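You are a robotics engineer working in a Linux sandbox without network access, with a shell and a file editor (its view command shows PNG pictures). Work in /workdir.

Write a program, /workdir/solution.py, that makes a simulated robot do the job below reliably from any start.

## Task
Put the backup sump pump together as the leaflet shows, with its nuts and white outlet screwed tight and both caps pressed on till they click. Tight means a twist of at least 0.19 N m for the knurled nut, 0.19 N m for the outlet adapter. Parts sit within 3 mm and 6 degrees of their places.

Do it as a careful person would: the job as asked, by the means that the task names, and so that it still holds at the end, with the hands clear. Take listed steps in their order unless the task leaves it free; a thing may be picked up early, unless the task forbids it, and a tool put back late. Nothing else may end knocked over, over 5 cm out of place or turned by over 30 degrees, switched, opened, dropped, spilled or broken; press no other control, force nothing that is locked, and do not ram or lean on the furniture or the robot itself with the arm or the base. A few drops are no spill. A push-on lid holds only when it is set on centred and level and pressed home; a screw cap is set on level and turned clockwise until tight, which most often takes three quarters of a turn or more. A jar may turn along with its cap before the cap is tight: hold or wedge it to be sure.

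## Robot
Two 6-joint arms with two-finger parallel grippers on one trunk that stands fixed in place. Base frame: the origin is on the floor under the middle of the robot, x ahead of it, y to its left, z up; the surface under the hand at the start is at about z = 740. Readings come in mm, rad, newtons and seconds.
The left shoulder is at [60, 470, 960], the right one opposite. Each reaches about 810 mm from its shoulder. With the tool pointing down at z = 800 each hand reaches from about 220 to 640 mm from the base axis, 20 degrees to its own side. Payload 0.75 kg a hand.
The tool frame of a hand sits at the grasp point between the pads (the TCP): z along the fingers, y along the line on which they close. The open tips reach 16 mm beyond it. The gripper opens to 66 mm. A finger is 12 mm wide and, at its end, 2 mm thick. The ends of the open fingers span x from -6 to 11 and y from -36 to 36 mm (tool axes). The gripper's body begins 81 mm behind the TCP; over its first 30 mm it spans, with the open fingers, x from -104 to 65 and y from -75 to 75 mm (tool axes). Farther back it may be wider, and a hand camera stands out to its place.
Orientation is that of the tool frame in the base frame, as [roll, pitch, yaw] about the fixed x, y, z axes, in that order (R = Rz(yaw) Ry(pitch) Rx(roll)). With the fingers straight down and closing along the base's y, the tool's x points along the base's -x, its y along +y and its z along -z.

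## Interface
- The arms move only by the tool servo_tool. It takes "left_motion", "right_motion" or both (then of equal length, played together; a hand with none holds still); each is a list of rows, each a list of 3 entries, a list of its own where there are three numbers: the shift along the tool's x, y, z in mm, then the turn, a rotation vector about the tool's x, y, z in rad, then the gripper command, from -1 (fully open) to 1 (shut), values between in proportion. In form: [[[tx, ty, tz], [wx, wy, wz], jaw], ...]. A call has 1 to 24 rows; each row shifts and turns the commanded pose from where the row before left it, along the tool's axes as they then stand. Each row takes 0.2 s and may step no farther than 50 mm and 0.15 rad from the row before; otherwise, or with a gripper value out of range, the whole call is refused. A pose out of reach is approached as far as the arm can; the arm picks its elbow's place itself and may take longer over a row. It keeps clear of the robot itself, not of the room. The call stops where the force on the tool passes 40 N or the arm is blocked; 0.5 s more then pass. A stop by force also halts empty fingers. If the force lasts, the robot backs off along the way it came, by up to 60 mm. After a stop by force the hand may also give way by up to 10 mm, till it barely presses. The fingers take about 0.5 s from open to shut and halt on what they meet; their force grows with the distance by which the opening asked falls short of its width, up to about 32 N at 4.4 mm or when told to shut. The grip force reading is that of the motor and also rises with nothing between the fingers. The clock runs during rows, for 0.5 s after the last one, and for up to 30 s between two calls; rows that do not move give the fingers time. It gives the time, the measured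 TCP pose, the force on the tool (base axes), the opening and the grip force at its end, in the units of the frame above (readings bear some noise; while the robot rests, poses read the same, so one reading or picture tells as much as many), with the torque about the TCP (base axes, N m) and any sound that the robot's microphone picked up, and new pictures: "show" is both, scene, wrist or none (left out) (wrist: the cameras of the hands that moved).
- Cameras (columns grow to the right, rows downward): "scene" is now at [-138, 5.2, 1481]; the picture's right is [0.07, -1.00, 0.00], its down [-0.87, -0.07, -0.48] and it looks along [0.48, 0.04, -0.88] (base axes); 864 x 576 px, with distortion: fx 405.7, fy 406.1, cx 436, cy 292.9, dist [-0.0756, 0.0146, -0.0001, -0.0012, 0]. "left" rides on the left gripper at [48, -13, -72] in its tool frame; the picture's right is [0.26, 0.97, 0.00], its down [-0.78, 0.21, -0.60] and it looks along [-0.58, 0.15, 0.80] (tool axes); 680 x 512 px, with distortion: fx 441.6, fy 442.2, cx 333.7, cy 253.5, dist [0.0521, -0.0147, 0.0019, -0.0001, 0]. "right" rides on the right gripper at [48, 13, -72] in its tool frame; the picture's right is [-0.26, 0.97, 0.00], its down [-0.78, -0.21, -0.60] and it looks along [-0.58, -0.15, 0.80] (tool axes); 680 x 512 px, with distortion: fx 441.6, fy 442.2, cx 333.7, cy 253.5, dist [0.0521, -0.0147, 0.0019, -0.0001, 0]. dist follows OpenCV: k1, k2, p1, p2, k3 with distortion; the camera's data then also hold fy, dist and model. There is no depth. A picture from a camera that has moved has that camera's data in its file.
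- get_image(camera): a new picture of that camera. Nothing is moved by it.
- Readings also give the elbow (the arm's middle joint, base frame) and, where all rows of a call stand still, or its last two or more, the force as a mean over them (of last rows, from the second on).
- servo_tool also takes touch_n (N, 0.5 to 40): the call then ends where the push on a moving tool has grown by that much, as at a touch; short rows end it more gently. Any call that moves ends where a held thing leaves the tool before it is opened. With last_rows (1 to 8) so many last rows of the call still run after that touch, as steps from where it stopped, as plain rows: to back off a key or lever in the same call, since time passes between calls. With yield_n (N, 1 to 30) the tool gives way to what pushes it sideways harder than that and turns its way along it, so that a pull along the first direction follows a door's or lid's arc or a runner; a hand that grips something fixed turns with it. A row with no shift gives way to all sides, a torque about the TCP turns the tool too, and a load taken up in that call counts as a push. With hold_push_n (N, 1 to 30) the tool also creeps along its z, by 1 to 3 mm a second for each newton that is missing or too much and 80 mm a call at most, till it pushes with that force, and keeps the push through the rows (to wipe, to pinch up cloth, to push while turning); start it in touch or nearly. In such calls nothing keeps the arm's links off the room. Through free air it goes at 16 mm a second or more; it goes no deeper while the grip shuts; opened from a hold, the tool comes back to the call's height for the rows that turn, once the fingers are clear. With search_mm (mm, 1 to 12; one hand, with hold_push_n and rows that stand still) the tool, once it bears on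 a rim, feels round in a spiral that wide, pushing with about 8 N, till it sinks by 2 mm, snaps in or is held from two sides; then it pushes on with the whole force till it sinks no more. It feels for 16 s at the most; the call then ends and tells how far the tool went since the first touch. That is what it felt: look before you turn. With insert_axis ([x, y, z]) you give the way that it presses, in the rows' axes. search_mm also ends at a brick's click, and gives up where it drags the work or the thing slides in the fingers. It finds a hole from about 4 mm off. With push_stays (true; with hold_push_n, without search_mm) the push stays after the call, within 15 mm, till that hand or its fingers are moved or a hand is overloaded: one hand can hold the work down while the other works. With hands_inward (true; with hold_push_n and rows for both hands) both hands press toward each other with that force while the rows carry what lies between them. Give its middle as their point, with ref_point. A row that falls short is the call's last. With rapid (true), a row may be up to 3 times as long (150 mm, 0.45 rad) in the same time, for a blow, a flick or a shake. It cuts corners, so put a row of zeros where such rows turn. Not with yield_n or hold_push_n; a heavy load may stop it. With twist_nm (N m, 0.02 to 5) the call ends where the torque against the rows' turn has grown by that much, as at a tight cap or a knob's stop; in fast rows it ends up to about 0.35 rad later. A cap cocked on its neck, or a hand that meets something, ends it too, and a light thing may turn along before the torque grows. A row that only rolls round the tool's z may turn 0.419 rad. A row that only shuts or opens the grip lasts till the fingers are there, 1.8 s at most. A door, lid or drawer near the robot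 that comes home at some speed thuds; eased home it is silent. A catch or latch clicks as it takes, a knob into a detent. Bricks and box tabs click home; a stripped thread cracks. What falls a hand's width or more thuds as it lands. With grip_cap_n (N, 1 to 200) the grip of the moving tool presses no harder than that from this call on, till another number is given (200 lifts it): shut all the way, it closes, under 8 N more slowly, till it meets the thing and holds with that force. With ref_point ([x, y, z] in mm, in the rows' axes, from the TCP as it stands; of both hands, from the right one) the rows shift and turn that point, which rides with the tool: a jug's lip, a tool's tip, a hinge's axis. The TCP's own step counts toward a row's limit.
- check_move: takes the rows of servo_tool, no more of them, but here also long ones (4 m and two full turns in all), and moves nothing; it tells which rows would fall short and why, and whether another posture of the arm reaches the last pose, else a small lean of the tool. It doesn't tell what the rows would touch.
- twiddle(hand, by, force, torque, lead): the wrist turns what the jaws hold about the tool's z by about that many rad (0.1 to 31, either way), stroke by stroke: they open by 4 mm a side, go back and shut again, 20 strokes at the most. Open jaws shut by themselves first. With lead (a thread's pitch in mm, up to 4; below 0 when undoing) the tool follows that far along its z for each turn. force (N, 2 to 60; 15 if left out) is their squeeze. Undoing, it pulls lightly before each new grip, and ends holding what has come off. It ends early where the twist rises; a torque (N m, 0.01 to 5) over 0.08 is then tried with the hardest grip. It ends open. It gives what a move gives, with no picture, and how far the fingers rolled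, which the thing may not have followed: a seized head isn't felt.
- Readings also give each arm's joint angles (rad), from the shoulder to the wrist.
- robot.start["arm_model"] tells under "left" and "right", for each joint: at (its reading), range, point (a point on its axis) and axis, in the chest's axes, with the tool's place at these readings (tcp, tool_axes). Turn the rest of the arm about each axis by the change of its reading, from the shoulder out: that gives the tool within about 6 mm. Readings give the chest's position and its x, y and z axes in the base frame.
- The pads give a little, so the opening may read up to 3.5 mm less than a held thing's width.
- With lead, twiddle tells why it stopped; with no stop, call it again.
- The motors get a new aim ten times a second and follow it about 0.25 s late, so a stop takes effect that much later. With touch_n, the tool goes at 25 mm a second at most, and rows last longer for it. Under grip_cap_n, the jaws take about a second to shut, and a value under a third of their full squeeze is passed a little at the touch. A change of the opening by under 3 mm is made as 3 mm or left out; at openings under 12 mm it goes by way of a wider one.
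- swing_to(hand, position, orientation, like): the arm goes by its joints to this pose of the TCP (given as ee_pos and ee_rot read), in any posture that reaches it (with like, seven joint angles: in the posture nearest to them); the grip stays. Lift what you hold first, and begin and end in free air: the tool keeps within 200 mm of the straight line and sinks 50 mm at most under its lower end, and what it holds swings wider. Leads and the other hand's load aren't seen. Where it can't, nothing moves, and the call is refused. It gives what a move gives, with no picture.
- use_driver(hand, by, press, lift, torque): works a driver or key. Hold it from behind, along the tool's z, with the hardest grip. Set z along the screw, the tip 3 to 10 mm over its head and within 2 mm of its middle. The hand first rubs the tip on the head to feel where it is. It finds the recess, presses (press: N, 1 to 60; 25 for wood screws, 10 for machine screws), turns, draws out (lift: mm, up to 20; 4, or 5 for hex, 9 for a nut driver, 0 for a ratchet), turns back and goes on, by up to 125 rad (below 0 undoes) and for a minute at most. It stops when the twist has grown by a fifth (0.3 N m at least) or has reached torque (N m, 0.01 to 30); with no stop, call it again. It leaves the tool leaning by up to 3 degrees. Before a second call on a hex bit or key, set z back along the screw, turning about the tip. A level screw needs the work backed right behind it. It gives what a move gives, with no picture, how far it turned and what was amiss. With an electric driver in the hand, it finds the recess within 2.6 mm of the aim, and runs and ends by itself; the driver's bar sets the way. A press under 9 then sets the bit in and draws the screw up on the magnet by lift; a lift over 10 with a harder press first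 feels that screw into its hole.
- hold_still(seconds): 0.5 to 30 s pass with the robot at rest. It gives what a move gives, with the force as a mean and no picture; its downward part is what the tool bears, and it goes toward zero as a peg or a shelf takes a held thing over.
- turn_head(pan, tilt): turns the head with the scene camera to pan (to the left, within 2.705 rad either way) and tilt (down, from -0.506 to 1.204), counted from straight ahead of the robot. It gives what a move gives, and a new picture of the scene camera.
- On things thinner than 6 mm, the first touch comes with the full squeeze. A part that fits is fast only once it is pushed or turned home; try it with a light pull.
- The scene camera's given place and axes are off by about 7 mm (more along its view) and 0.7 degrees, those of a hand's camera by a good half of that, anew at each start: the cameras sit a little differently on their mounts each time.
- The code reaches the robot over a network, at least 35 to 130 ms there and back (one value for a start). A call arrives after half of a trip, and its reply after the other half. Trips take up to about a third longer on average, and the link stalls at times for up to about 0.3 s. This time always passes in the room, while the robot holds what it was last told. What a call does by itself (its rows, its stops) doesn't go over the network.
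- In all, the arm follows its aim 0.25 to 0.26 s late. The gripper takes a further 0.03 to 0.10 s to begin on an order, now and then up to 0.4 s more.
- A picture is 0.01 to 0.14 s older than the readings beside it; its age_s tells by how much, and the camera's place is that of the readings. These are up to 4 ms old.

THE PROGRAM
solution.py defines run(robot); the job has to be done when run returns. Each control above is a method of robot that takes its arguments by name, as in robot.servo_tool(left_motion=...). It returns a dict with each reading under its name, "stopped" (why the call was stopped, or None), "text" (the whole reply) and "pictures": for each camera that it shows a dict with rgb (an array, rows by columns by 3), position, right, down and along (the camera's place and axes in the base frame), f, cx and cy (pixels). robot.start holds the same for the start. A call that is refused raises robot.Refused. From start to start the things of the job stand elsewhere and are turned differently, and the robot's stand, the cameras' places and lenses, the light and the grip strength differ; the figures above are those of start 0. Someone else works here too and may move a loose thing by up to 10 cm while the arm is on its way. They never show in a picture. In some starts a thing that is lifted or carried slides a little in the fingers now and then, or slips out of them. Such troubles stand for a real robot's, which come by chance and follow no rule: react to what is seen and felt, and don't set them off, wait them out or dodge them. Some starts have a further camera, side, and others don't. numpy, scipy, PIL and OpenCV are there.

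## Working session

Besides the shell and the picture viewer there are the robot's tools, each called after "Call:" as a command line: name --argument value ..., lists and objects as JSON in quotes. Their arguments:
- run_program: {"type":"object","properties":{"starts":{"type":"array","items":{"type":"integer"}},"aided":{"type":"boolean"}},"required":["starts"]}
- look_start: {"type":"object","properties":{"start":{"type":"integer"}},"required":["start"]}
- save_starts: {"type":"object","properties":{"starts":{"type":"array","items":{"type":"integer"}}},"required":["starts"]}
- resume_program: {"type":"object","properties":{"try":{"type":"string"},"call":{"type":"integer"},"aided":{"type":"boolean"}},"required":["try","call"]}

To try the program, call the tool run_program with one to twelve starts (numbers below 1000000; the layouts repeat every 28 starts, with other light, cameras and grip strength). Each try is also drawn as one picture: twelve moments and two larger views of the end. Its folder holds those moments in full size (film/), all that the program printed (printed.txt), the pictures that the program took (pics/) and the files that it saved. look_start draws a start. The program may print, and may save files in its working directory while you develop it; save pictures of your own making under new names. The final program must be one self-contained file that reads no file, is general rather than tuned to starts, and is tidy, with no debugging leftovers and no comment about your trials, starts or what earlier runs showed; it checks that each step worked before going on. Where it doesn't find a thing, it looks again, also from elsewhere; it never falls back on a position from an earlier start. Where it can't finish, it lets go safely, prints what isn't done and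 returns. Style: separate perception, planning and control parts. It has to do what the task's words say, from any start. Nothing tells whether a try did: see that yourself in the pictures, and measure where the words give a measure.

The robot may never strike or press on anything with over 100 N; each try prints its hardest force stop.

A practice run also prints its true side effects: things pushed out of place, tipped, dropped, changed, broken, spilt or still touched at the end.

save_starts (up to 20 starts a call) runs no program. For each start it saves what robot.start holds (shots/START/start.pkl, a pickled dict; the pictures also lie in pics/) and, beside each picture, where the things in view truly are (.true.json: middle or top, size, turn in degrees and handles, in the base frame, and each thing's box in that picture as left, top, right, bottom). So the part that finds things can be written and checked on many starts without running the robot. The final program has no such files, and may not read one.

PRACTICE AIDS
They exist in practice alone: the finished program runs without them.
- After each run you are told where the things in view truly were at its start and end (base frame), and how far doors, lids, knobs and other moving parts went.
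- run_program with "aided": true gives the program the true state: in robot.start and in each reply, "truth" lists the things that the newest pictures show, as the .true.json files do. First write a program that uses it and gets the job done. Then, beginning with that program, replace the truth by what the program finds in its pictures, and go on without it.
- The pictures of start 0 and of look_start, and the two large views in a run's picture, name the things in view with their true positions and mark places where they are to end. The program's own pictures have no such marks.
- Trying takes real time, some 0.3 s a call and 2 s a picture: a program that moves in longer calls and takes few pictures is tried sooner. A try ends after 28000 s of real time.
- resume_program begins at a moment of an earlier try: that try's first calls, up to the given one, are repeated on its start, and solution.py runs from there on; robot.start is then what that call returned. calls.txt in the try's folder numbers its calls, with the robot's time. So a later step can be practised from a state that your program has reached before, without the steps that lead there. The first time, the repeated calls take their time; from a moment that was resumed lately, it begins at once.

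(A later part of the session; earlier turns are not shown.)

```bash
cd /workdir/dev; cat src/40_world*
```

```text
# ======================================================================================
# Perception: one estimate of the arms' errors and of where all things are
# ======================================================================================

class ArmModel:
    """How an arm's true pose differs from its readings, and the postures that it was kept from."""
    OFFSETS, SAG, BASE, WOBBLE, MOUNT = (slice(6 * i, 6 * i + 6) for i in range(5))
    SPREADS = np.r_[np.radians([1.5, 1.5, 2, 3, 2.5, 2]), np.radians([0, 0.08, 0.12, 0.5, 0.5, 0]),
                    [3.0] * 3, [0.008] * 3, [0.8] * 3, [0.004] * 3, [0.25] * 3, [0.002] * 3]

    def __init__(self, hand, slot):
        self.hand, self.slot = hand, slot
        self.errors = np.zeros(len(self.SPREADS))
        self.mount = nominal_mount(hand)
        self.joints, self.width = None, OPEN
        self.bench_tone, self.window, self.denied = None, None, []

    def base(self):
        return shift(SHOULDER[self.hand]) @ from_twist(self.errors[self.BASE])

    def bend(self, joints):
        return self.errors[self.OFFSETS] + self.errors[self.SAG] * gravity_torques(joints)

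    def frames(self, joints):
        frames = [self.base() @ frame for frame in link_frames(joints + self.bend(joints))]
        return frames[:6] + [frames[6] @ from_twist(self.errors[self.WOBBLE])]

    def tool(self, joints=None):
        return self.frames(self.joints if joints is None else joints)[6]

    def camera_on_tool(self):
        return self.mount @ from_twist(self.errors[self.MOUNT])

    def camera(self):
        return self.tool() @ self.camera_on_tool()

    def readings_for(self, tool):
        """Joint readings at which the tool truly has this pose, and how far the elbow is then bent."""
        true = joints_for(inverse(self.base()) @ tool @ inverse(from_twist(self.errors[self.WOBBLE])))
        joints = true - self.bend(true - self.errors[self.OFFSETS])
        return joints, np.minimum(true[..., 2], joints[..., 2]) - ELBOW_STRAIGHT

    def locate(self, size):
        """The tool's pose, and its twist in the base frame for each of the estimate's errors."""
        frames = self.frames(self.joints)
        axes = np.array([adjoint(frame)[:, 3 + axis] for frame, axis in zip(frames, JOINT_AXES)]).T
        jacobian = np.zeros((6, size))
        jacobian[:, self.slot] = np.hstack([axes, axes * gravity_torques(self.joints), adjoint(self.base()),
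                                            adjoint(frames[6]), np.zeros((6, 6))])
        return frames[6], jacobian

    def correct(self, change):
        self.errors += change[self.slot]


class Thing:
    """A part or a piece of furniture. Its pose is given in the frame of what carries it, if anything does.

    One that is upset may have fallen over. Its haunt is the seat it was last at, its decoys are places that only looked like it.
    """

    def __init__(self, name, slot):
        self.name, self.shape, self.slot = name, SHAPES[name], slot
        self.carrier, self.local = None, None
        self.rests = [self.shape.resting(tilt) for tilt in np.radians([0, *FALLEN_TILTS.get(name, ())])]
        self.misses, self.fixed, self.upset, self.haunt, self.decoys = 0, False, False, None, []

    @property
    def known(self):
        return self.local is not None and (self.carrier is None or self.in_hand or self.carrier.known)

    @property
    def pose(self):
        if self.carrier is None:
            return self.local
        return (self.carrier.tool() if self.in_hand else self.carrier.pose) @ self.local

    @property
    def in_hand(self):
        return isinstance(self.carrier, ArmModel)

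    @property
    def place(self):
        return self.pose[:3, 3]

    @property
    def loose(self):
        return self.carrier is None and self.name not in ('housing', 'rack')

    @property
    def middle(self):
        return spot(self.pose, self.shape.height / 2 * UP)

    @property
    def fallen(self):
        return not self.in_hand and tilt_of(self.pose) > 1

    def looks(self):
        return self.shape.seen_at(tilt_of(self.pose))

    def at_rest(self, pose):
        """Of the poses in which the thing rests on the bench top, the one most like this."""
        rest = min(self.rests, key=lambda rest: abs(tilt_of(rest) - tilt_of(pose)))
        rest = turn(Z, bearing(pose[:3, Z if lies(rest) else X])) @ rest
        return shift((*(pose - rest)[:2, 3], TABLE)) @ rest

    def with_carriers(self):
        return [self] + (self.carrier.with_carriers() if isinstance(self.carrier, Thing) else [])

    def locate(self, size):
        base, jacobian = self.carrier.locate(size) if self.carrier else (np.eye(4), np.zeros((6, size)))
        jacobian[:, self.slot] += adjoint(base @ self.local)
        return base @ self.local, jacobian

    def correct(self, change):
        if self.local is not None:
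            self.local = self.local @ from_twist(change[self.slot])


def spread_of(across, up, tilt, yaw):
    """Covariance of a pose whose errors are given along and about the level and the upright axes."""
    return np.diag(np.square([across, across, up, tilt, tilt, yaw]))


def turned(covariance, pose):
    """A covariance given in the axes that hold a pose, in the pose's own axes."""
    axes = np.kron(np.eye(2), pose[:3, :3])
    return axes.T @ covariance @ axes


def matcher(thing):
    return match_edges if thing.name in PLAIN and not lies(thing.pose) else match_colours


# How far a part may be off, along and about the tool's axes: when it has been gripped or has slid, has met something, or neither.
SLIDING, YIELDING, CREEPING = np.array([(2.0, 0.5, 2.0, 0.02, 0.05, 0.02), (0.6, 0.02, 0.6, 0.0005, 0.04, 0.0005),
                                        (0.3, 0.04, 0.3, 0.0012, 0.01, 0.0012)])


class World:
    """A Kalman filter over the arms' errors and the things' poses, fed by the edges in the pictures."""

    def __init__(self, names):
        count = len(ArmModel.SPREADS)
        self.arms = {hand: ArmModel(hand, slice(i * count, (i + 1) * count)) for i, hand in enumerate(SIDE)}
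        self.things = [Thing(name, slice(2 * count + 6 * i, 2 * count + 6 * i + 6)) for i, name in enumerate(names)]
        self.covariance = np.diag(np.r_[ArmModel.SPREADS, ArmModel.SPREADS, np.ones(6 * len(names))] ** 2)
        self.size = len(self.covariance)

    def __getitem__(self, name):
        return next(thing for thing in self.things if thing.name == name)

    def known(self, but=()):
        return [thing for thing in self.things if thing.known and thing not in but]

    def put(self, thing, pose, covariance, carrier=None):
        """Start a thing's estimate anew at a pose in the base frame, with a covariance in the base frame's axes."""
        base = np.eye(4) if carrier is None else carrier.locate(self.size)[0]
        thing.carrier, thing.local, thing.misses = carrier, inverse(base) @ pose, 0
        self.covariance[thing.slot], self.covariance[:, thing.slot] = 0, 0
        self.loosen(thing, covariance)

    def loosen(self, thing, covariance):
        self.covariance[thing.slot, thing.slot] += turned(covariance, thing.pose)

    def pin(self, thing, height):
        """Take it as known that a thing which is estimated to sit this high over its seat is in fact on it."""
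        link = self.covariance[thing.slot.start + Z].copy()
        gain = link / (link[thing.slot.start + Z] + 0.15 ** 2)
        self.correct(-height * gain)
        self.covariance -= np.outer(gain, link)

    def correct(self, change):
        for member in [*self.arms.values(), *self.things]:
            member.correct(change)

    def let_slide(self, thing, spreads=CREEPING):
        """Allow for a held thing's sliding and swivelling between the pads, along and about the tool's axes."""
        motion = adjoint(inverse(thing.local) @ PADS) * spreads
        self.covariance[thing.slot, thing.slot] += motion @ motion.T

    def spin(self, thing, rotation):
        """Take a thing as turned in its own frame."""
        axes = np.eye(self.size)
        axes[thing.slot, thing.slot] = adjoint(inverse(rotation))
        thing.local, self.covariance = thing.local @ rotation, axes @ self.covariance @ axes.T

    def lose(self, thing):
        thing.carrier = thing.local = None

    def moved(self, hand, joints, width):
        """Take new readings. The part of the error that no model explains changes with the distance gone."""
        arm = self.arms[hand]
        gone = 0 if arm.joints is None else norm((joints - arm.joints) * (1, 1, 1, 0.7, 0.7, 0.4))
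        arm.joints, arm.width = joints, width
        if gone > 0.003:
            keep = 0.96 * np.exp(-gone / 0.7)
            index = np.arange(self.size)[arm.slot][arm.WOBBLE]
            arm.errors[arm.WOBBLE] *= keep
            self.covariance[index] *= keep
            self.covariance[:, index] *= keep
            self.covariance[index, index] += (1 - keep ** 2) * arm.SPREADS[arm.WOBBLE] ** 2

    def seen_from(self, hand, thing):
        """A thing's pose in a camera's frame, and that pose's twist for each of the estimate's errors."""
        arm = self.arms[hand]
        tool, motion = arm.locate(self.size)
        camera = tool @ arm.camera_on_tool()
        motion[:, arm.slot][:, arm.MOUNT] = adjoint(camera)
        pose, jacobian = thing.locate(self.size)
        return inverse(camera) @ pose, adjoint(inverse(pose)) @ (jacobian - motion)

    def scene(self, hand, but=()):
        to_camera = inverse(self.arms[hand].camera())
        return [(thing.shape, to_camera @ thing.pose) for thing in self.known(but)]

    def absorb(self, hand, thing, fit):
        total = np.zeros(self.size)
        for _ in range(3):
            pose, jacobian = self.seen_from(hand, thing)
            link = self.covariance @ jacobian.T
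            gain = link @ np.linalg.inv(np.eye(6) + fit.information @ jacobian @ link)
            change = gain @ (fit.information @ (to_twist(inverse(pose) @ fit.pose) + jacobian @ total) + fit.pull) - total
            total += change
            self.correct(change)
        self.covariance -= gain @ fit.information @ link.T
        self.covariance = (self.covariance + self.covariance.T) / 2

    def develop(self, hand, picture):
        """Mask the hands in a picture and take the bench top's colour from it."""
        arm, other = self.arms[hand], self.arms[OTHER[hand]]
        picture.hide_fingers(arm.camera_on_tool(), arm.width)
        if norm(other.tool()[:3, 3] - arm.tool()[:3, 3]) < 250:
            spheres, tool = hand_spheres(other.hand, other.width), inverse(arm.camera()) @ other.tool()
            offered = np.reshape([carry(tool @ thing.local, thing.shape.hull) for thing in self.known() if thing.carrier is other], (-1, 3))
            picture.hide_balls(carry(tool, spheres[:, :3]), spheres[:, 3], offered[norm(offered) < norm(tool[:3, 3]) - 6])
        pixels = picture.grid(8).reshape(-1, 2)
        rays, tone = picture.rays(pixels), picture.at(picture.tone, pixels)
        x, y, _ = self.on_plane(hand, rays, TABLE).T
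        bare = picture.at(picture.free, pixels) & (cast_scene(self.scene(hand), rays)[1] < 0)
        bare &= (x > 240) & (x < 850) & (y > -460) & (y < 680) & (tone[:, 1] - tone[:, 2] > 0.15) & (tone[:, 0] > 3.9)
        if arm.bench_tone is not None:
            bare &= norm((tone - arm.bench_tone)[:, 1:]) < 0.12
        if bare.mean() > 0.04:
            tone = tone[bare][::3]
            support = (norm((tone[:, None] - tone[::4]) * (0.2, 1, 1)) < 0.05).sum(1)
            arm.bench_tone = np.median(tone[norm((tone - tone[support.argmax()]) * (0.2, 1, 1)) < 0.07], 0)
        picture.bench = np.median(tone, 0) if arm.bench_tone is None else arm.bench_tone
        return picture

    def on_plane(self, hand, rays, height):
        camera = self.arms[hand].camera()
        rays = rays @ camera[:3, :3].T
        return camera[:3, 3] + rays * (height - camera[2, 3]) / np.minimum(rays[:, 2:], -1e-3)

    def shown_area(self, hand, picture, thing):
        """Roughly how many pixels of a thing the picture should show."""
        hull = carry(inverse(self.arms[hand].camera()) @ thing.pose, thing.shape.hull)
        pixels = picture.project(hull)
        shown = (hull[:, 2] > 20) & picture.at(picture.free, pixels)
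        return cv2.contourArea(cv2.convexHull(pixels[shown].astype(np.float32))) * shown.mean() if shown.any() else 0.0

    def measure(self, hand, picture, thing, reach=None):
        """Fit a thing to a picture, searching as far as it may be off; None if too little of it shows."""
        pose, jacobian = self.seen_from(hand, thing)
        prior = jacobian @ self.covariance @ jacobian.T + spread_of(0.05, 0.05, 1e-3, 1e-3)
        shape, others, match = thing.looks(), self.scene(hand, [thing]), matcher(thing)
        doubt = reach / 3.5 if reach else twist_for_offset(picture, shape, pose, prior, np.zeros(2))[1]
        cover = match(picture, shape, pose, others, min(3.5 * doubt, 90) if doubt > 1.5 else 0)
        if cover.area < max(60, doubt ** 2):
            return None
        start = twist_for_offset(picture, shape, pose, prior, cover.offset)[0]
        fit = fit_edges(picture, shape, pose, prior, others, start, 3 + 1.5 * doubt)
        return fit and (fit, match(picture, shape, fit.pose, others))

    def try_turns(self, hand, picture, thing, measured):
        """A thing that fits in part only may have been turned, and shifted with it. Take up a pose that fits clearly better."""
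        before, trials = self.state(), []
        for size in (3.0, 11.0):
            for angle in np.radians([0, -6, 6, -13, 13, -21, 21, -30, 30]):
                self.spin(thing, turn(Z, angle))
                self.loosen(thing, spread_of(size, 0, 0, 0.05 * bool(angle)))
                trial = self.measure(hand, picture, thing)
                quality = trial[0].quality * min(1, trial[0].count / measured[0].count + 0.15) if trial else 0
                trials.append((quality, self.state(), trial))
                self.restore(before)
            quality, state, trial = max(trials, key=lambda trial: trial[0])
            note('  TURNS', size, measured[0].quality, trials[0][0], quality)
            if quality > max(0.6 if measured[0].quality < 0.3 else 0.7, measured[0].quality + 0.15, trials[0][0] + 0.12):
                self.restore(state)
                return trial
            if quality > 0.6:
                break
        return measured

    def find_ends(self, hand, picture, rod):
        """The rod's long edges tell neither where it ends nor which end has the collar. True if its colour sets that right."""
        steps, pose, others = np.arange(-24, 25, 1.5), self.seen_from(hand, rod)[0], self.scene(hand, [rod])
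        slid, swapped = lift(steps), lift(steps + rod.shape.height) @ turn(X, np.pi)
        for_slid, for_swapped = (colour_support(picture, rod.shape, pose, moves, others) - 0.3 * np.abs(steps) for moves in (slid, swapped))
        note('  ENDS', for_slid[len(steps) // 2], for_slid.max(), steps[for_slid.argmax()], 'flipped', for_swapped.max(), steps[for_swapped.argmax()])
        if for_swapped.max() > for_slid.max() + 6:
            self.spin(rod, swapped[for_swapped.argmax()])
        elif for_slid.max() > for_slid[len(steps) // 2] + 20:
            self.spin(rod, slid[for_slid.argmax()])
        else:
            return False
        self.covariance[rod.slot.start + Z, rod.slot.start + Z] += 2.5 ** 2
        return True

    def hides_rod(self, hand, picture, bumper):
        """The dark bumper hardly shows on its dark socket, but it hides a stretch of the brass rod. None if it can't be told."""
        pose = self.seen_from(hand, bumper)[0]
        front = 4 * unit(inverse(pose)[:3, 3] * (1, 1, 0))
        placed = carry(pose, front + np.outer(np.r_[np.linspace(2, 9, 8), np.linspace(19, 33, 8)], UP))
        pixels, depths = picture.project(placed), cast_scene(self.scene(hand, [bumper, bumper.carrier]), unit(placed))[0]
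        behind, above = picture.at(picture.likeness(MATERIALS.index('brass')), pixels).reshape(2, -1).mean(1)
        note('       ', 'bumper', 'behind %.2f above %.2f length %.1f' % (behind, above, norm(pixels[0] - pixels[7])), picture.at(picture.free, pixels).all(), (depths > norm(placed)).all())
        if (picture.at(picture.free, pixels) & (depths > norm(placed))).all() and above > 0.3 and norm(pixels[0] - pixels[7]) > 3:
            return bool(behind < 0.5 * above)
        return None

    def track(self, hand, picture, thing, edges=0.52, both=0.87):
        """Refine the estimate by a thing in a picture. True if it is there, False if not, None if it can't be told.

        Its edges have to agree by so much, and its edges and colours together by so much.
        """
        if thing.name == 'bumper' and thing.carrier is self['rod']:
            return self.hides_rod(hand, picture, thing)
        measured = self.measure(hand, picture, thing)
        if measured is None:
            return None
        if thing.name == 'housing' and measured[0].quality < (0.64 if measured[0].count > 280 else 0.45 * (measured[0].count > 150)):
            measured = self.try_turns(hand, picture, thing, measured)
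        fit, cover = measured
        note('       ', thing.name, 'q%.2f c%.2f s%.0f n%d sh%.2f' % (fit.quality, cover.score, fit.surprise, fit.count, cover.share))
        if fit.quality < edges or fit.quality + 0.5 * min(cover.score, 0.7) < both or fit.surprise > 30:
            return False if cover.share > 0.6 and fit.count > 15 else None
        self.absorb(hand, thing, fit)
        return True

    def state(self):
        return (self.covariance.copy(), [arm.errors.copy() for arm in self.arms.values()],
                [thing.local for thing in self.things])

    def restore(self, state):
        self.covariance = state[0].copy()
        for arm, errors in zip(self.arms.values(), state[1]):
            arm.errors = errors.copy()
        for thing, local in zip(self.things, state[2]):
            thing.local = local

    def slid_poses(self, hand, picture, thing):
        """The poses between the pads in which a held thing best agrees with a picture's colours."""
        to_camera, others = inverse(self.arms[hand].camera()) @ thing.carrier.tool(), self.scene(hand, [thing])
        swivels = PADS @ turn(Y, np.radians(np.arange(-32, 33, 4))) @ inverse(PADS) @ thing.local
        poses = [shift((x, 0, 0)) @ swivel @ lift(z) for swivel in swivels for x in (-4, 0, 4) for z in (-14, -7, 0, 6)]
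        match, shape = matcher(thing), thing.looks()
        covers = [match(picture, shape, to_camera @ pose, others) for pose in poses]
        return [poses[index] for index in np.argsort([-cover.score * min(1, cover.area / 300) for cover in covers])[:4]]

    def regain(self, hand, picture, thing):
        """Look farther round for a thing that may have been pushed or may have slid, and then make do with a fair fit."""
        before, loose = self.state(), thing.carrier is not None or thing.name == 'ring'

        def widen():
            if thing.in_hand:
                self.let_slide(thing, SLIDING)
                yield
                for pose in self.slid_poses(hand, picture, thing) if thing.carrier.hand == hand else ():
                    thing.local = pose
                    self.let_slide(thing, SLIDING)
                    yield
            for size in () if thing.in_hand else (3.0, 9.0):
                self.loosen(thing, spread_of(size, size * loose, 0.025 * size * loose, 0.015 * size))
                yield

        def fits_fairly():
            if not thing.in_hand:
                return self.track(hand, picture, thing, 0.42, 0.75)
            if self.track(hand, picture, thing, 0.42, 0.6):
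                return True
            self.let_slide(thing, SLIDING)
            return self.track(hand, picture, thing, 0.5, 0.65)

        for _ in widen():
            if self.track(hand, picture, thing, 0.66, 0.8 if thing.in_hand else 0.87):
                break
            self.restore(before)
        else:
            if not fits_fairly():
                return False
        thing.misses = 0
        return True

    def observe(self, hand, picture, wanted=None, most=7):
        """Refine the estimate by the wanted things and the largest others in a picture. Returns those that were seen.

        If many then disagree, the thing that was fitted first may have misled, and is tried last instead.
        """
        areas = {thing: self.shown_area(hand, picture, thing) * (0.1 if thing.name in PLAIN else 1) for thing in self.known()}
        order = sorted((thing for thing in areas if areas[thing] > 5), key=areas.get, reverse=True)
        order = [thing for rank, thing in enumerate(order) if wanted is None or rank < most or thing in wanted]
        before, tries = self.state(), []
        for _ in range(3):
            self.restore(before)
            verdicts = {thing: self.track(hand, picture, thing) for thing in order}
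            seen, missed = ([thing for thing in order if verdicts[thing] is value] for value in (True, False))
            tries.append((len(seen) - len(missed), self.state(), seen, missed))
            if not seen or len(missed) < max(2, len(seen) / 2):
                break
            order.append(order.pop(order.index(seen[0])))
        _, state, seen, missed = max(tries, key=lambda attempt: attempt[0])
        self.restore(state)
        seen = {carrier for thing in seen for carrier in thing.with_carriers()}
        for thing in seen.union(missed):
            thing.misses = 0 if thing in seen else thing.misses + 1
        return seen
```

```bash
cd /workdir/dev; cat src/45_bench*; cat src/20_parts*
```

```text
# ======================================================================================
# Perception: finding things and the free bench top
# ======================================================================================

# The material by which a part is found, and two circles (radius, height) between which it shows.
BADGES = {
    'housing': ('dark', (68, 8), (68, 44)), 'impeller': ('yellow', (33, 3), (20, 7)), 'ring': ('red', (49, 2), (49, 5)),
    'motor': ('green', (50, 5), (24, 55)), 'nut': ('steel', (10, 17), (6, 17)), 'poppet': ('blue', (9, 10), (3, 34)),
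    'adapter': ('white', (22, 6), (19, 44)), 'riser': ('grey', (13, 8), (13, 72)), 'rod': ('brass', (1, 25), (1, 128)),
    'bumper': ('dark', (8, 3), (8, 13)), 'float': ('orange', (19, 8), (19, 44)), 'cap': ('dark', (20, 4), (19, 18)),
    'stop': ('red', (7, 3), (7, 17)), 'lying nut': ('steel', (6, 6), (6, 15)), 'lying shaft': ('steel', (1, 6), (1, 70)),
    'upturned nut': ('steel', (10, 4), (6, 0)),
}


def circle(radius, height, count=8):
    return radius * heading(np.arange(count) * 2 * np.pi / count) + (0, 0, height)


def unexplained(world, hand, picture):
    """Map of the pixels that show neither the fingers nor a known thing."""
    taken = np.zeros(picture.free.shape, np.uint8)
    for shape, pose in world.scene(hand):
        picture.mark(taken, carry(pose, shape.hull), 2)
    return picture.free & (taken == 0)


def likely_poses(world, hand, picture, thing, rest, level, possible):
    """For a few of the possible places on a level, the poses of a part resting there that have its colour with bench top round it."""
    material, low, high = BADGES.get('lying ' * lies(rest) + 'upturned ' * upturned(rest) + thing.name) or BADGES[thing.name]
    outer, hollow, camera = thing.shape.solids[0, 3], thing.name == 'ring', world.arms[hand].camera()
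    body, around = carry(rest, np.vstack([circle(*ring) for ring in np.linspace(low, high, 3)])), circle(1.15 * outer + 7, 0, 12)
    yaws = np.zeros(1)
    if lies(rest):
        around[:, X] *= (0.6 * thing.shape.height + 7) / (1.15 * outer + 7)
        yaws = np.linspace(0, 2 * np.pi, 2 * int(max(12, thing.shape.height / 3)), endpoint=False)
    colour = picture.likeness(MATERIALS.index(material)) * unexplained(world, hand, picture)
    pixels = picture.grid(3 if outer < 15 else 5).reshape(-1, 2)
    pixels = pixels[picture.at(cv2.blur(colour, (161, 161) if hollow else (13, 13)), pixels) > (0.02 if hollow else 0.2)]
    middles = world.on_plane(hand, picture.rays(pixels), level + body[:, Z].mean())
    middles = middles[possible(middles) & (norm(middles - camera[:3, 3]) < 750)]
    sites = shift(middles)[:, None] @ turn(Z, yaws) @ shift(-body.mean(0))

    def mean(layer, points):
        return np.array([picture.at(layer, picture.project(carry(inverse(camera) @ column, points))).mean(1)
                         for column in sites.swapaxes(0, 1)]).T

    score = mean(colour, body) * (1 - mean(colour, around)) * np.minimum(1, mean(picture.likeness(0), around) / 0.35)
    groups = []
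    while len(groups) < 3 and score.size and score.max() > (0.25 if thing.upset else 0.4):
        near = norm(middles - middles[score.max(1).argmax()]) < outer + 15 + lies(rest) * thing.shape.height / 2
        best = score * near[:, None]
        good = np.flatnonzero(best.max(0) > 0.5 * best.max())
        groups.append(sites[best.argmax(0)[good], good] @ rest)
        score[near] = 0
    return groups


def likely_yaws(picture, shape, pose):
    """Turns about its axis that bring a shape's side bodies onto their colours, best first."""
    sides = [face for face in shape.faces if norm(face[:2]) > 30 and face[2] == face[4] and face[5] > face[3]]
    points = np.vstack([circle(0.7 * r, (z0 + z1) / 2) + (x, y, 0) for x, y, r, z0, _, z1, _ in sides])
    weights = np.repeat([face[2] for face in sides], 8)
    yaws = np.radians(np.arange(0, 360, 2.0))
    score = picture.at(picture.likeness(shape.materials[0]), picture.project(carry(pose @ turn(Z, yaws), points))) @ weights
    score = ndimage.gaussian_filter1d(score, 1.5, mode='wrap')
    peaks = np.flatnonzero(score == ndimage.maximum_filter1d(score, 41, mode='wrap'))
    return yaws[peaks[np.argsort(-score[peaks])][:2]]


def turn_motor_by_pins(world, hand, picture, motor):
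    """Of the three turns that fit the motor's lugs, adopt the one that has its pins where the picture shows them."""
    poses = inverse(world.arms[hand].camera()) @ motor.pose @ turn(Z, np.radians([0, 120, 240]))
    pixels = picture.project(carry(poses, np.vstack([circle(1.5, 72) + (x, y, 0) for x, y in PINS])))
    brass = 1 - picture.at(picture.likeness(MATERIALS.index('dark')), pixels).mean(1)
    if picture.at(picture.free, pixels).all() and brass.max() > max(0.6, brass[0] + 0.2):
        world.spin(motor, turn(Z, np.radians(120 * brass.argmax())))


def adopt(world, hand, picture, thing, poses, covariance, reach):
    """Try a thing at each of these poses and keep the one that the picture bears out best, if any."""
    trials = []
    for pose in poses:
        for _ in range(3):
            world.put(thing, pose, covariance(pose))
            fit, cover = world.measure(hand, picture, thing, reach) or (None, None)
            if not fit or cover.score < 0.5 or cover.on_bench < 0.3 or fit.quality < 0.35:
                break
            note('      ?', thing.name, pose[:3, 3], 't%d y%d' % (np.degrees(tilt_of(pose)), np.degrees(bearing(pose[:3, 2]))), 'q%.2f c%.2f s%.0f n%d sh%.2f b%.2f' % (fit.quality, cover.score, fit.surprise, fit.count, cover.share, cover.on_bench))
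            if fit.quality > (0.62 if thing.upset else 0.7) and fit.surprise < 25 and cover.share > (0.55 if fit.count > 150 else 0.8):
                trials.append((fit.quality + cover.score - 0.03 * thing.fallen, pose, fit))
                break
            found = thing.at_rest(world.arms[hand].camera() @ fit.pose)
            pose = lift(pose[2, 3] - found[2, 3]) @ found
    if not trials:
        world.lose(thing)
        return False
    _, pose, fit = max(trials, key=lambda trial: trial[0])
    world.put(thing, pose, covariance(pose))
    world.absorb(hand, thing, fit)
    return True


def find_on_bench(world, bench, hand, picture, thing, near=None):
    """Look for a part that stands on the bench or, if it is upset, lies there. The ring may lie on its rest or half off it."""
    level, up, tilt = {'ring': (TABLE + 9, 5.0, 0.15), 'rod': (TABLE + 4, 1.0, 0.015)}.get(thing.name, (TABLE, 0.3, 0.003))
    camera = world.arms[hand].camera()

    def possible(places):
        far_from_decoys = (norm(places[:, None, :2] - np.reshape(thing.decoys, (-1, 3))[:, :2]) > 25).all(1)
        close = near is None or norm(places - near) < 25 + thing.shape.height / 2
        return far_from_decoys & close & (not thing.upset or bench.at(bench.margin, places) > 6)

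    groups = likely_poses(world, hand, picture, thing, np.eye(4), level, possible) if thing.name in BADGES else []
    if not thing.shape.round:
        groups = [pose @ turn(Z, likely_yaws(picture, thing.shape, inverse(camera) @ pose)) for pose, in groups]
    if thing.upset:
        groups += [poses for rest in thing.rests[1:] for poses in likely_poses(world, hand, picture, thing, rest, TABLE, possible)]
        groups = [[pose for poses in groups for pose in poses]]

    def covariance(pose):
        return spread_of(80, 0.4, 0.01, 0.3) if lies(pose) else spread_of(80, up, tilt, 0.01 if thing.shape.round else 0.3)

    return any(adopt(world, hand, picture, thing, poses, covariance,
                     4 + 0.1 * thing.shape.radius * picture.lens[0, 0] / norm(poses[0][:3, 3] - camera[:3, 3]))
               for poses in groups if len(poses))


def find_rack(world, hand, picture):
    """Look round the rod for the rack that it stands in. The shaft, which is hard to see, stands at the other end."""
    rack, shaft, foot = world['rack'], world['shaft'], np.r_[world['rod'].place[:2], TABLE]
    poses = shift(foot) @ turn(Z, np.radians(np.arange(0, 360, 2.0))) @ shift((-IN_RACK['rod'][0], 0, 0))
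    top = np.array([(x, y, 22) for x in range(-40, 81, 10) for y in (-15, 15)], float)
    brightness = [picture.at(picture.tone[..., 0], picture.project(carry(inverse(world.arms[hand].camera()) @ poses, points)))
                  for points in (top, top * (1, 1.7, 1))]
    score = (np.clip(brightness[0] - brightness[1], 0, 0.3).mean(1)
             + 0.2 * np.exp(-((brightness[0] - picture.bench[0] - 0.3) / 0.15) ** 2).mean(1))
    if adopt(world, hand, picture, rack, poses[[score.argmax()]], lambda pose: spread_of(10, 0.3, 0.003, 0.1), 6) and not shaft.known:
        world.put(shaft, rack.pose @ shift(IN_RACK['shaft']), spread_of(0.6, 0.6, 0.015, 0.01), rack)
        shaft.haunt = (rack, IN_RACK['shaft'])


def find_in_haunt(world, hand, picture, thing):
    """Look for a part in the seat that it was last taken from or brought to."""
    carrier, place = thing.haunt
    for height in (0, 8, 16) if carrier.known else ():
        world.put(thing, carrier.pose @ shift(place) @ lift(height), spread_of(0.8, 4.0, 0.03, 0.02), carrier)
        if world.track(hand, picture, thing, 0.72, 1.0):
            return True
    world.lose(thing)
    return False


def find_missing(world, bench, hand, picture, least=0.0):
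    """Look for the things of at least this radius that have no known place, large ones first. Returns those found."""
    missing, failed = [thing for thing in world.things if thing.local is None and thing.shape.radius > least], {'rack'}
    for thing in sorted(missing, key=lambda thing: -thing.shape.radius):
        if thing.haunt and find_in_haunt(world, hand, picture, thing):
            continue
        if thing.name not in failed and not find_on_bench(world, bench, hand, picture, thing):
            failed.add(thing.name)
    if world['rod'].known and not world['rack'].known:
        find_rack(world, hand, picture)
    return [thing for thing in missing if thing.known]


def well_shown(picture, placed):
    """Whether a small part at each of these points of the camera's frame would show whole and large enough."""
    if 'inner' not in picture.maps:
        picture.maps['inner'] = cv2.erode(picture.free.astype(np.uint8), np.ones((41, 41))) > 0
    return (placed[..., 2] > 100) & (norm(placed) < 520) & picture.at(picture.maps['inner'], picture.project(placed))


class Bench:
    """A map of the bench top from above. Whatever lies behind or beside the top that was seen is taken as a wall."""
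    CELL, LOW, HIGH = 6.0, np.array([150.0, -780.0]), np.array([930.0, 840.0])

    def __init__(self):
        cells = np.stack(np.meshgrid(*map(np.arange, self.LOW, self.HIGH, [self.CELL] * 2), indexing='ij'), -1)
        self.points = np.concatenate([cells, np.full(cells.shape[:2] + (1,), TABLE)], -1)
        self.views, self.votes, self.searched, self.margin, self.bare = np.zeros((5, *cells.shape[:2]))
        self.rest = None
        self.room = np.full(cells.shape[:2], 1e3)

    def add(self, world, hand, picture):
        placed = carry(inverse(world.arms[hand].camera()), self.points)
        pixels = picture.project(placed)
        shown = (placed[..., 2] > 50) & (norm(placed) < 800) & picture.at(unexplained(world, hand, picture), pixels)
        tone = picture.at(picture.tone, pixels) - picture.bench
        self.views += shown
        self.votes += shown & (norm(tone[..., 1:]) < 0.06) & (np.abs(tone[..., 0] + 0.15) < 0.65)
        self.searched += well_shown(picture, placed)

    def update(self, world):
        top = ndimage.binary_opening(self.votes > 0.4 * self.views)
        if self.rest is None and world['ring'].known:
            self.rest = world['ring'].place
        self.bare = ndimage.distance_transform_edt(ndimage.binary_closing(top)) * self.CELL
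        if self.rest is not None:
            self.bare = np.minimum(self.bare, norm(self.points - self.rest) - 85)
        for thing in world.known():
            top |= norm(self.points - thing.place) < thing.shape.radius + 35
        top = ndimage.binary_closing(top, iterations=4)
        regions = ndimage.label(top)[0]
        top = ndimage.binary_fill_holes(regions == np.bincount(regions[top], minlength=1).argmax())
        open_ahead = np.maximum.accumulate(top[::-1])[::-1] & (np.maximum.accumulate(top, 0) <= top)
        walls = ndimage.binary_opening(~top & ~open_ahead, iterations=2)
        self.top, self.tall = top, walls  # dev
        self.margin = ndimage.distance_transform_edt(top) * self.CELL
        self.room = (ndimage.distance_transform_edt(~walls) - ndimage.distance_transform_edt(walls)) * self.CELL

    def at(self, layer, points):
        index = np.clip(np.rint((points[..., :2] - self.LOW) / self.CELL), 0, np.array(layer.shape) - 1).astype(int)
        return layer[index[..., 0], index[..., 1]]

    def interest(self, near=None):
        """How much each cell is worth a look: on or just past the known top, seldom seen, and near a lost thing's place."""
        beyond = ndimage.distance_transform_edt((self.margin == 0)) * self.CELL
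        worth = np.where(self.margin > 0, 1, (self.views == 0) * (beyond < 120)) * 0.3 ** self.searched
        return worth if near is None else worth * (0.02 + np.exp(-(norm(self.points - near) / 130) ** 4))


# ======================================================================================
# The parts of the pump
# ======================================================================================

MATERIALS = ('table', 'wood', 'mirror', 'dark', 'steel', 'brass', 'white', 'grey', 'green', 'yellow', 'red', 'orange',
             'blue')
MIRROR, STEEL = MATERIALS.index('mirror'), MATERIALS.index('steel')


class Shape:
    """A rigid thing made of upright bodies of revolution and of boxes.

    A body is (x, y, profile). Its profile names materials and lists (radius, height) corners, from the
    bottom round the outside to the top. A box is (low corner, high corner, yaw, material). The solids are
    upright tubes (x, y, inner radius, outer radius, bottom, top) that stand in for it in collision checks.
    """

    def __init__(self, *bodies, boxes=(), solids=None):
        faces, rims = [], []
        for x, y, profile in bodies:
            corners, material = [], 0
            for entry in profile:
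                if isinstance(entry, str):
                    material = MATERIALS.index(entry)
                else:
                    corners.append((*entry, material))
            faces += [(x, y, *a[:2], *b) for a, b in zip(corners, corners[1:])]
            normals = [unit(np.array([b[1] - a[1], a[0] - b[0]])) for a, b in zip(corners, corners[1:])]
            for corner, below, above in zip(corners, normals[:1] + normals, normals + normals[-1:]):
                if corner[0] > 0 and (below @ above < 0.99 or below is above):
                    rims.append((x, y, *corner[:2], *unit(below + above)))
        self.faces, self.rims = np.array(faces, float).reshape(-1, 7), np.array(rims, float).reshape(-1, 6)
        self.boxes = [(np.array(low, float), np.array(high, float), turn(Z, yaw)[:3, :3]) for low, high, yaw, _ in boxes]
        self.materials = np.array([face[6] for face in faces] + [MATERIALS.index(box[3]) for box in boxes])
        self.hull = self.outline(np.array([0.0, 0.0, 1e4]), 8.0)[0]
        self.height, self.radius = self.hull[:, 2].max(), norm(self.hull[:, :2]).max()
        self.solids = np.array(solids or [(0, 0, 0, self.radius, 0, self.height)], float)
        self.round = len(bodies) == 1 and not boxes

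    def resting(self, tilt):
        """The pose in which the shape rests on a level top at a tilt, with its middle over the origin."""
        lowest = (self.rims[:, 2:4] @ (-np.sin(tilt), np.cos(tilt))).min() if tilt else 0.0
        return shift((-self.height / 2 * np.sin(tilt), 0, -lowest)) @ turn(Y, tilt)

    def seen_at(self, tilt):
        """The shape as it looks at a tilt: polished faces mirror the bench top, unless they are turned up."""
        if tilt < 0.6 or not self.round:
            return self
        _, _, r0, z0, r1, z1, _ = self.faces.T
        turned_up = unit(np.c_[np.abs(z1 - z0), r0 - r1]) @ (np.sin(tilt), np.cos(tilt)) > 0.6
        shape = copy(self)
        shape.materials = np.where(np.isin(self.materials, (MIRROR, STEEL)), np.where(turned_up, STEEL, MIRROR), self.materials)
        return shape

    def distance(self, points):
        """Signed distance of points from the solids."""
        x, y, z = np.moveaxis(points.astype(np.float32), -1, 0)[..., None]
        cx, cy, inner, outer, low, high = self.solids.astype(np.float32).T
        radius = np.hypot(x - cx, y - cy)
        across = np.maximum(radius - outer, np.where(inner > 0, inner - radius, -np.inf))
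        return corner_distance(across, np.maximum(z - high, low - z)).min(-1)

    def cast(self, origin, rays):
        """Distance along each ray to the shape (infinite for a miss) and the face that it meets."""
        x, y, r0, z0, r1, z1, _ = self.faces.T
        ox, oy, (dx, dy, dz) = origin[0] - x, origin[1] - y, rays.T[:, :, None]
        flat = z0 == z1
        with np.errstate(all='ignore'):
            slope = np.where(flat, 0, (r1 - r0) / (z1 - z0))
            radius = r0 + slope * (origin[2] - z0)
            a, b = dx * dx + dy * dy - (slope * dz) ** 2, ox * dx + oy * dy - radius * slope * dz
            root = np.sqrt(b * b - a * (ox * ox + oy * oy - radius * radius))
            depth = np.full(a.shape, np.inf)
            for t in ((-b - root) / a, (-b + root) / a):
                z = origin[2] + t * dz
                depth = np.where(~flat & (t > 0) & ((z - z0) * (z - z1) <= 0) & (t < depth), t, depth)
            t = (z0 - origin[2]) / dz
            radius = np.hypot(ox + t * dx, oy + t * dy)
            depth = np.where(flat & (t > 0) & ((radius - r0) * (radius - r1) <= 0), t, depth)
            for low, high, axes in self.boxes:
                a, b = (low - origin @ axes) / (rays @ axes), (high - origin @ axes) / (rays @ axes)
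                near, far = np.minimum(a, b).max(1), np.maximum(a, b).min(1)
                depth = np.c_[depth, np.where((near < far) & (near > 0), near, np.inf)]
        return depth.min(1), depth.argmin(1)

    def outline(self, eye, step):
        """Points, tangents and outward normals of all lines that may show as edges from the eye."""
        lines = []

        def add(points, tangents, normals):
            lines.append(np.hstack(np.broadcast_arrays(points, tangents, normals)))

        def add_straight(start, end, normal):
            count = max(1, int(norm(end - start) / step))
            add(start + np.outer((np.arange(count) + 0.5) / count, end - start), unit(end - start), normal)

        for x, y, radius, z, outward, upward in self.rims:
            count = int(np.clip(2 * np.pi * radius / step, 8, 120))
            radial = heading((np.arange(count) + 0.5) * 2 * np.pi / count)
            add((x, y, z) + radius * radial, np.cross(UP, radial), outward * radial + upward * UP)
        for x, y, r0, z0, r1, z1, _ in self.faces:
            outward, upward = unit(np.array([z1 - z0, r0 - r1]))
            sight = eye - (x, y, z0)
            if outward > 0.2 and z1 - z0 > 0.7 * step:
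                cosine = (r0 - upward * sight[2] / outward) / max(norm(sight[:2]), 1e-6)
                for radial in heading(bearing(sight) + np.arccos(cosine) * np.array([-1, 1])) if abs(cosine) < 1 else ():
                    add_straight((x, y, z0) + r0 * radial, (x, y, z1) + r1 * radial, outward * radial + upward * UP)
        for low, high, axes in self.boxes:
            for a, b in itertools.combinations(np.array(list(itertools.product((0, 1), repeat=3))), 2):
                if np.abs(a - b).sum() == 1:
                    add_straight(axes @ np.where(a, high, low), axes @ np.where(b, high, low), axes @ unit(a + b - 1.0))
        return np.hsplit(np.vstack(lines), 3)


def lathe(*profile, solids=None):
    return Shape((0, 0, profile), solids=solids)


STUD_ANGLES = np.radians([90, 210, 330])
STUDS = 64 * heading(STUD_ANGLES)[:, :2]
OUTLET, SOCKET = (118.0, 0.0), (-116.0, 0.0)
PINS = ((-8.0, 0.0), (8.0, 0.0))
PLAIN = ('shaft', 'rack')
IN_RACK = {'shaft': (60.0, 0.0, 4.0), 'rod': (-60.0, 0.0, 4.0)}
# The tilts in degrees at which a part that has fallen over may come to rest.
FALLEN_TILTS = {'shaft': [90], 'impeller': [119], 'nut': [90, 180], 'poppet': [107], 'adapter': [90, 180], 'riser': [90],
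                'rod': [91], 'bumper': [90], 'float': [90], 'cap': [90, 180], 'stop': [90, 180]}

SHAPES = {
    'housing': Shape(
        (0, 0, ['dark', (0, 0), (73, 0), (76, 3), (76, 43), (74, 46), (44, 46), (44, 50), (41, 50), (41, 22),
                (4.5, 22), (4.5, 2)]),
        (*OUTLET, ['dark', (0, 0), (25, 0), (25, 50), (19.6, 50), 'brass', (19.6, 60), (17.8, 62), (14.7, 62),
                   (14.7, 42), 'dark', (9, 42), (9, 10)]),
        (*SOCKET, ['dark', (0, 0), (15, 0), (15, 30), (6.5, 30), (4.7, 28.5), (4.7, 5)]),
        *[(x, y, ['dark', (2.8, 46), (2.8, 70), 'steel', (2.8, 83), (2, 84), (0, 84)]) for x, y in STUDS],
        boxes=[((70, -15, 0), (98, 15, 30), 0, 'dark'), ((-105, -9, 0), (-70, 9, 17), 0, 'dark')],
        solids=[(0, 0, 0, 76, 0, 22), (0, 0, 41, 76, 0, 46), (0, 0, 41, 44, 0, 50), (85, 0, 0, 17, 0, 30),
                (*OUTLET, 0, 25, 0, 42), (*OUTLET, 14.7, 25, 0, 50), (*OUTLET, 14.7, 19.6, 0, 62),
                (*SOCKET, 0, 15, 0, 30), (-82, 0, 0, 10, 0, 17), (-95, 0, 0, 10, 0, 17),
                *[(x, y, 0, 3, 0, 84) for x, y in STUDS]]),
    'shaft': lathe('mirror', (0, 0), (2.7, 0), (4, 1.5), (4, 74.5), 'steel', (2.7, 76), (0, 76)),
    'impeller': lathe('yellow', (4.3, 0), (38, 0), (38, 3), (12, 3), (12, 18), 'mirror', (12, 34), 'dark', (12, 49.5),
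                      (10, 52), (4.3, 52), (4.3, 0), solids=[(0, 0, 0, 38, 0, 14), (0, 0, 0, 12, 0, 52)]),
    'ring': lathe('red', (45.7, 0), (53, 0), (53, 6), (45.7, 6), (45.7, 0), solids=[(0, 0, 45.7, 53, 0, 6)]),
    'motor': Shape(
        (0, 0, ['green', (0, 0), (55, 0), (55, 5.5), (28, 5.5), (28, 60), (26, 62), (20, 62), 'dark', (20, 67), (0, 67)]),
        *[(x, y, ['green', (3.3, 0), (10, 0), (10, 20), (3.3, 20), 'dark', (3.3, 0)]) for x, y in STUDS],
        *[(x, y, ['brass', (2.9, 67), (2.9, 73), (0, 73)]) for x, y in PINS],
        solids=[(0, 0, 0, 55, 0, 12), (0, 0, 0, 28, 0, 62), (0, 0, 0, 20, 0, 67), (0, 0, 0, 11, 0, 73),
                *[(x, y, 0, 10, 0, 20) for x, y in STUDS]]),
    'nut': lathe('mirror', (3, 0), (8, 0), (8, 3.9), (12, 3.9), (12, 16.6), 'steel', (3, 16.6), 'dark', (3, 0)),
    'poppet': lathe('blue', (0, 0), (6.3, 0), (6.3, 8), (13.4, 8), (13.4, 12), (5.9, 12), (5.9, 37), (5, 38), (0, 38),
                    solids=[(0, 0, 0, 13.4, 0, 12), (0, 0, 0, 5.9, 0, 38)]),
    'adapter': lathe('white', (20, 0), (25.8, 0), (25.8, 24), (21.5, 24), (21.5, 47), (18, 47), (17, 45.5), (17, 25),
                     (10.7, 25), 'dark', (10.7, 12), solids=[(0, 0, 0, 25.8, 0, 24), (0, 0, 0, 21.5, 0, 47)]),
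    'riser': lathe('grey', (13, 0), (15.5, 0), (16.7, 1.2), (16.7, 78.8), (15.5, 80), (13, 80), (13, 0)),
    'rod': lathe('brass', (0, 0), (2.7, 0), (4, 1.5), (4, 18), (6.2, 18), (6.2, 21), (4, 21), (4, 133.5), (2.7, 135),
                 (0, 135), solids=[(0, 0, 0, 4, 0, 135), (0, 0, 0, 6.2, 18, 21)]),
    'bumper': lathe('dark', (4.3, 0), (11, 0), (11, 14), (4.3, 14), (4.3, 0)),
    'float': lathe('orange', (5.5, 0), (19, 0), (24, 5), (24, 45), (19, 50), (5.5, 50), (5.5, 0)),
    'cap': lathe('dark', (0, 0), (24.7, 0), (24.7, 17), (20, 20), (0, 20)),
    'stop': lathe('red', (0, 0), (10.4, 0), (10.4, 15.5), (8, 19), (0, 19)),
    'rack': Shape(
        *[(x, 0, ['dark', (radius, 22.05), (0, 22.05)]) for x, radius in ((-60, 4.5), (0, 7), (60, 4.5))],
        boxes=[((-85, -20, 21.5), (85, 20, 22), 0, 'wood'), ((-85, -20, 0), (85, 20, 21.5), 0, 'table')],
        solids=[(x, 0, 0, 23, 0, 22) for x in np.linspace(-70, 70, 7)]),
}
```

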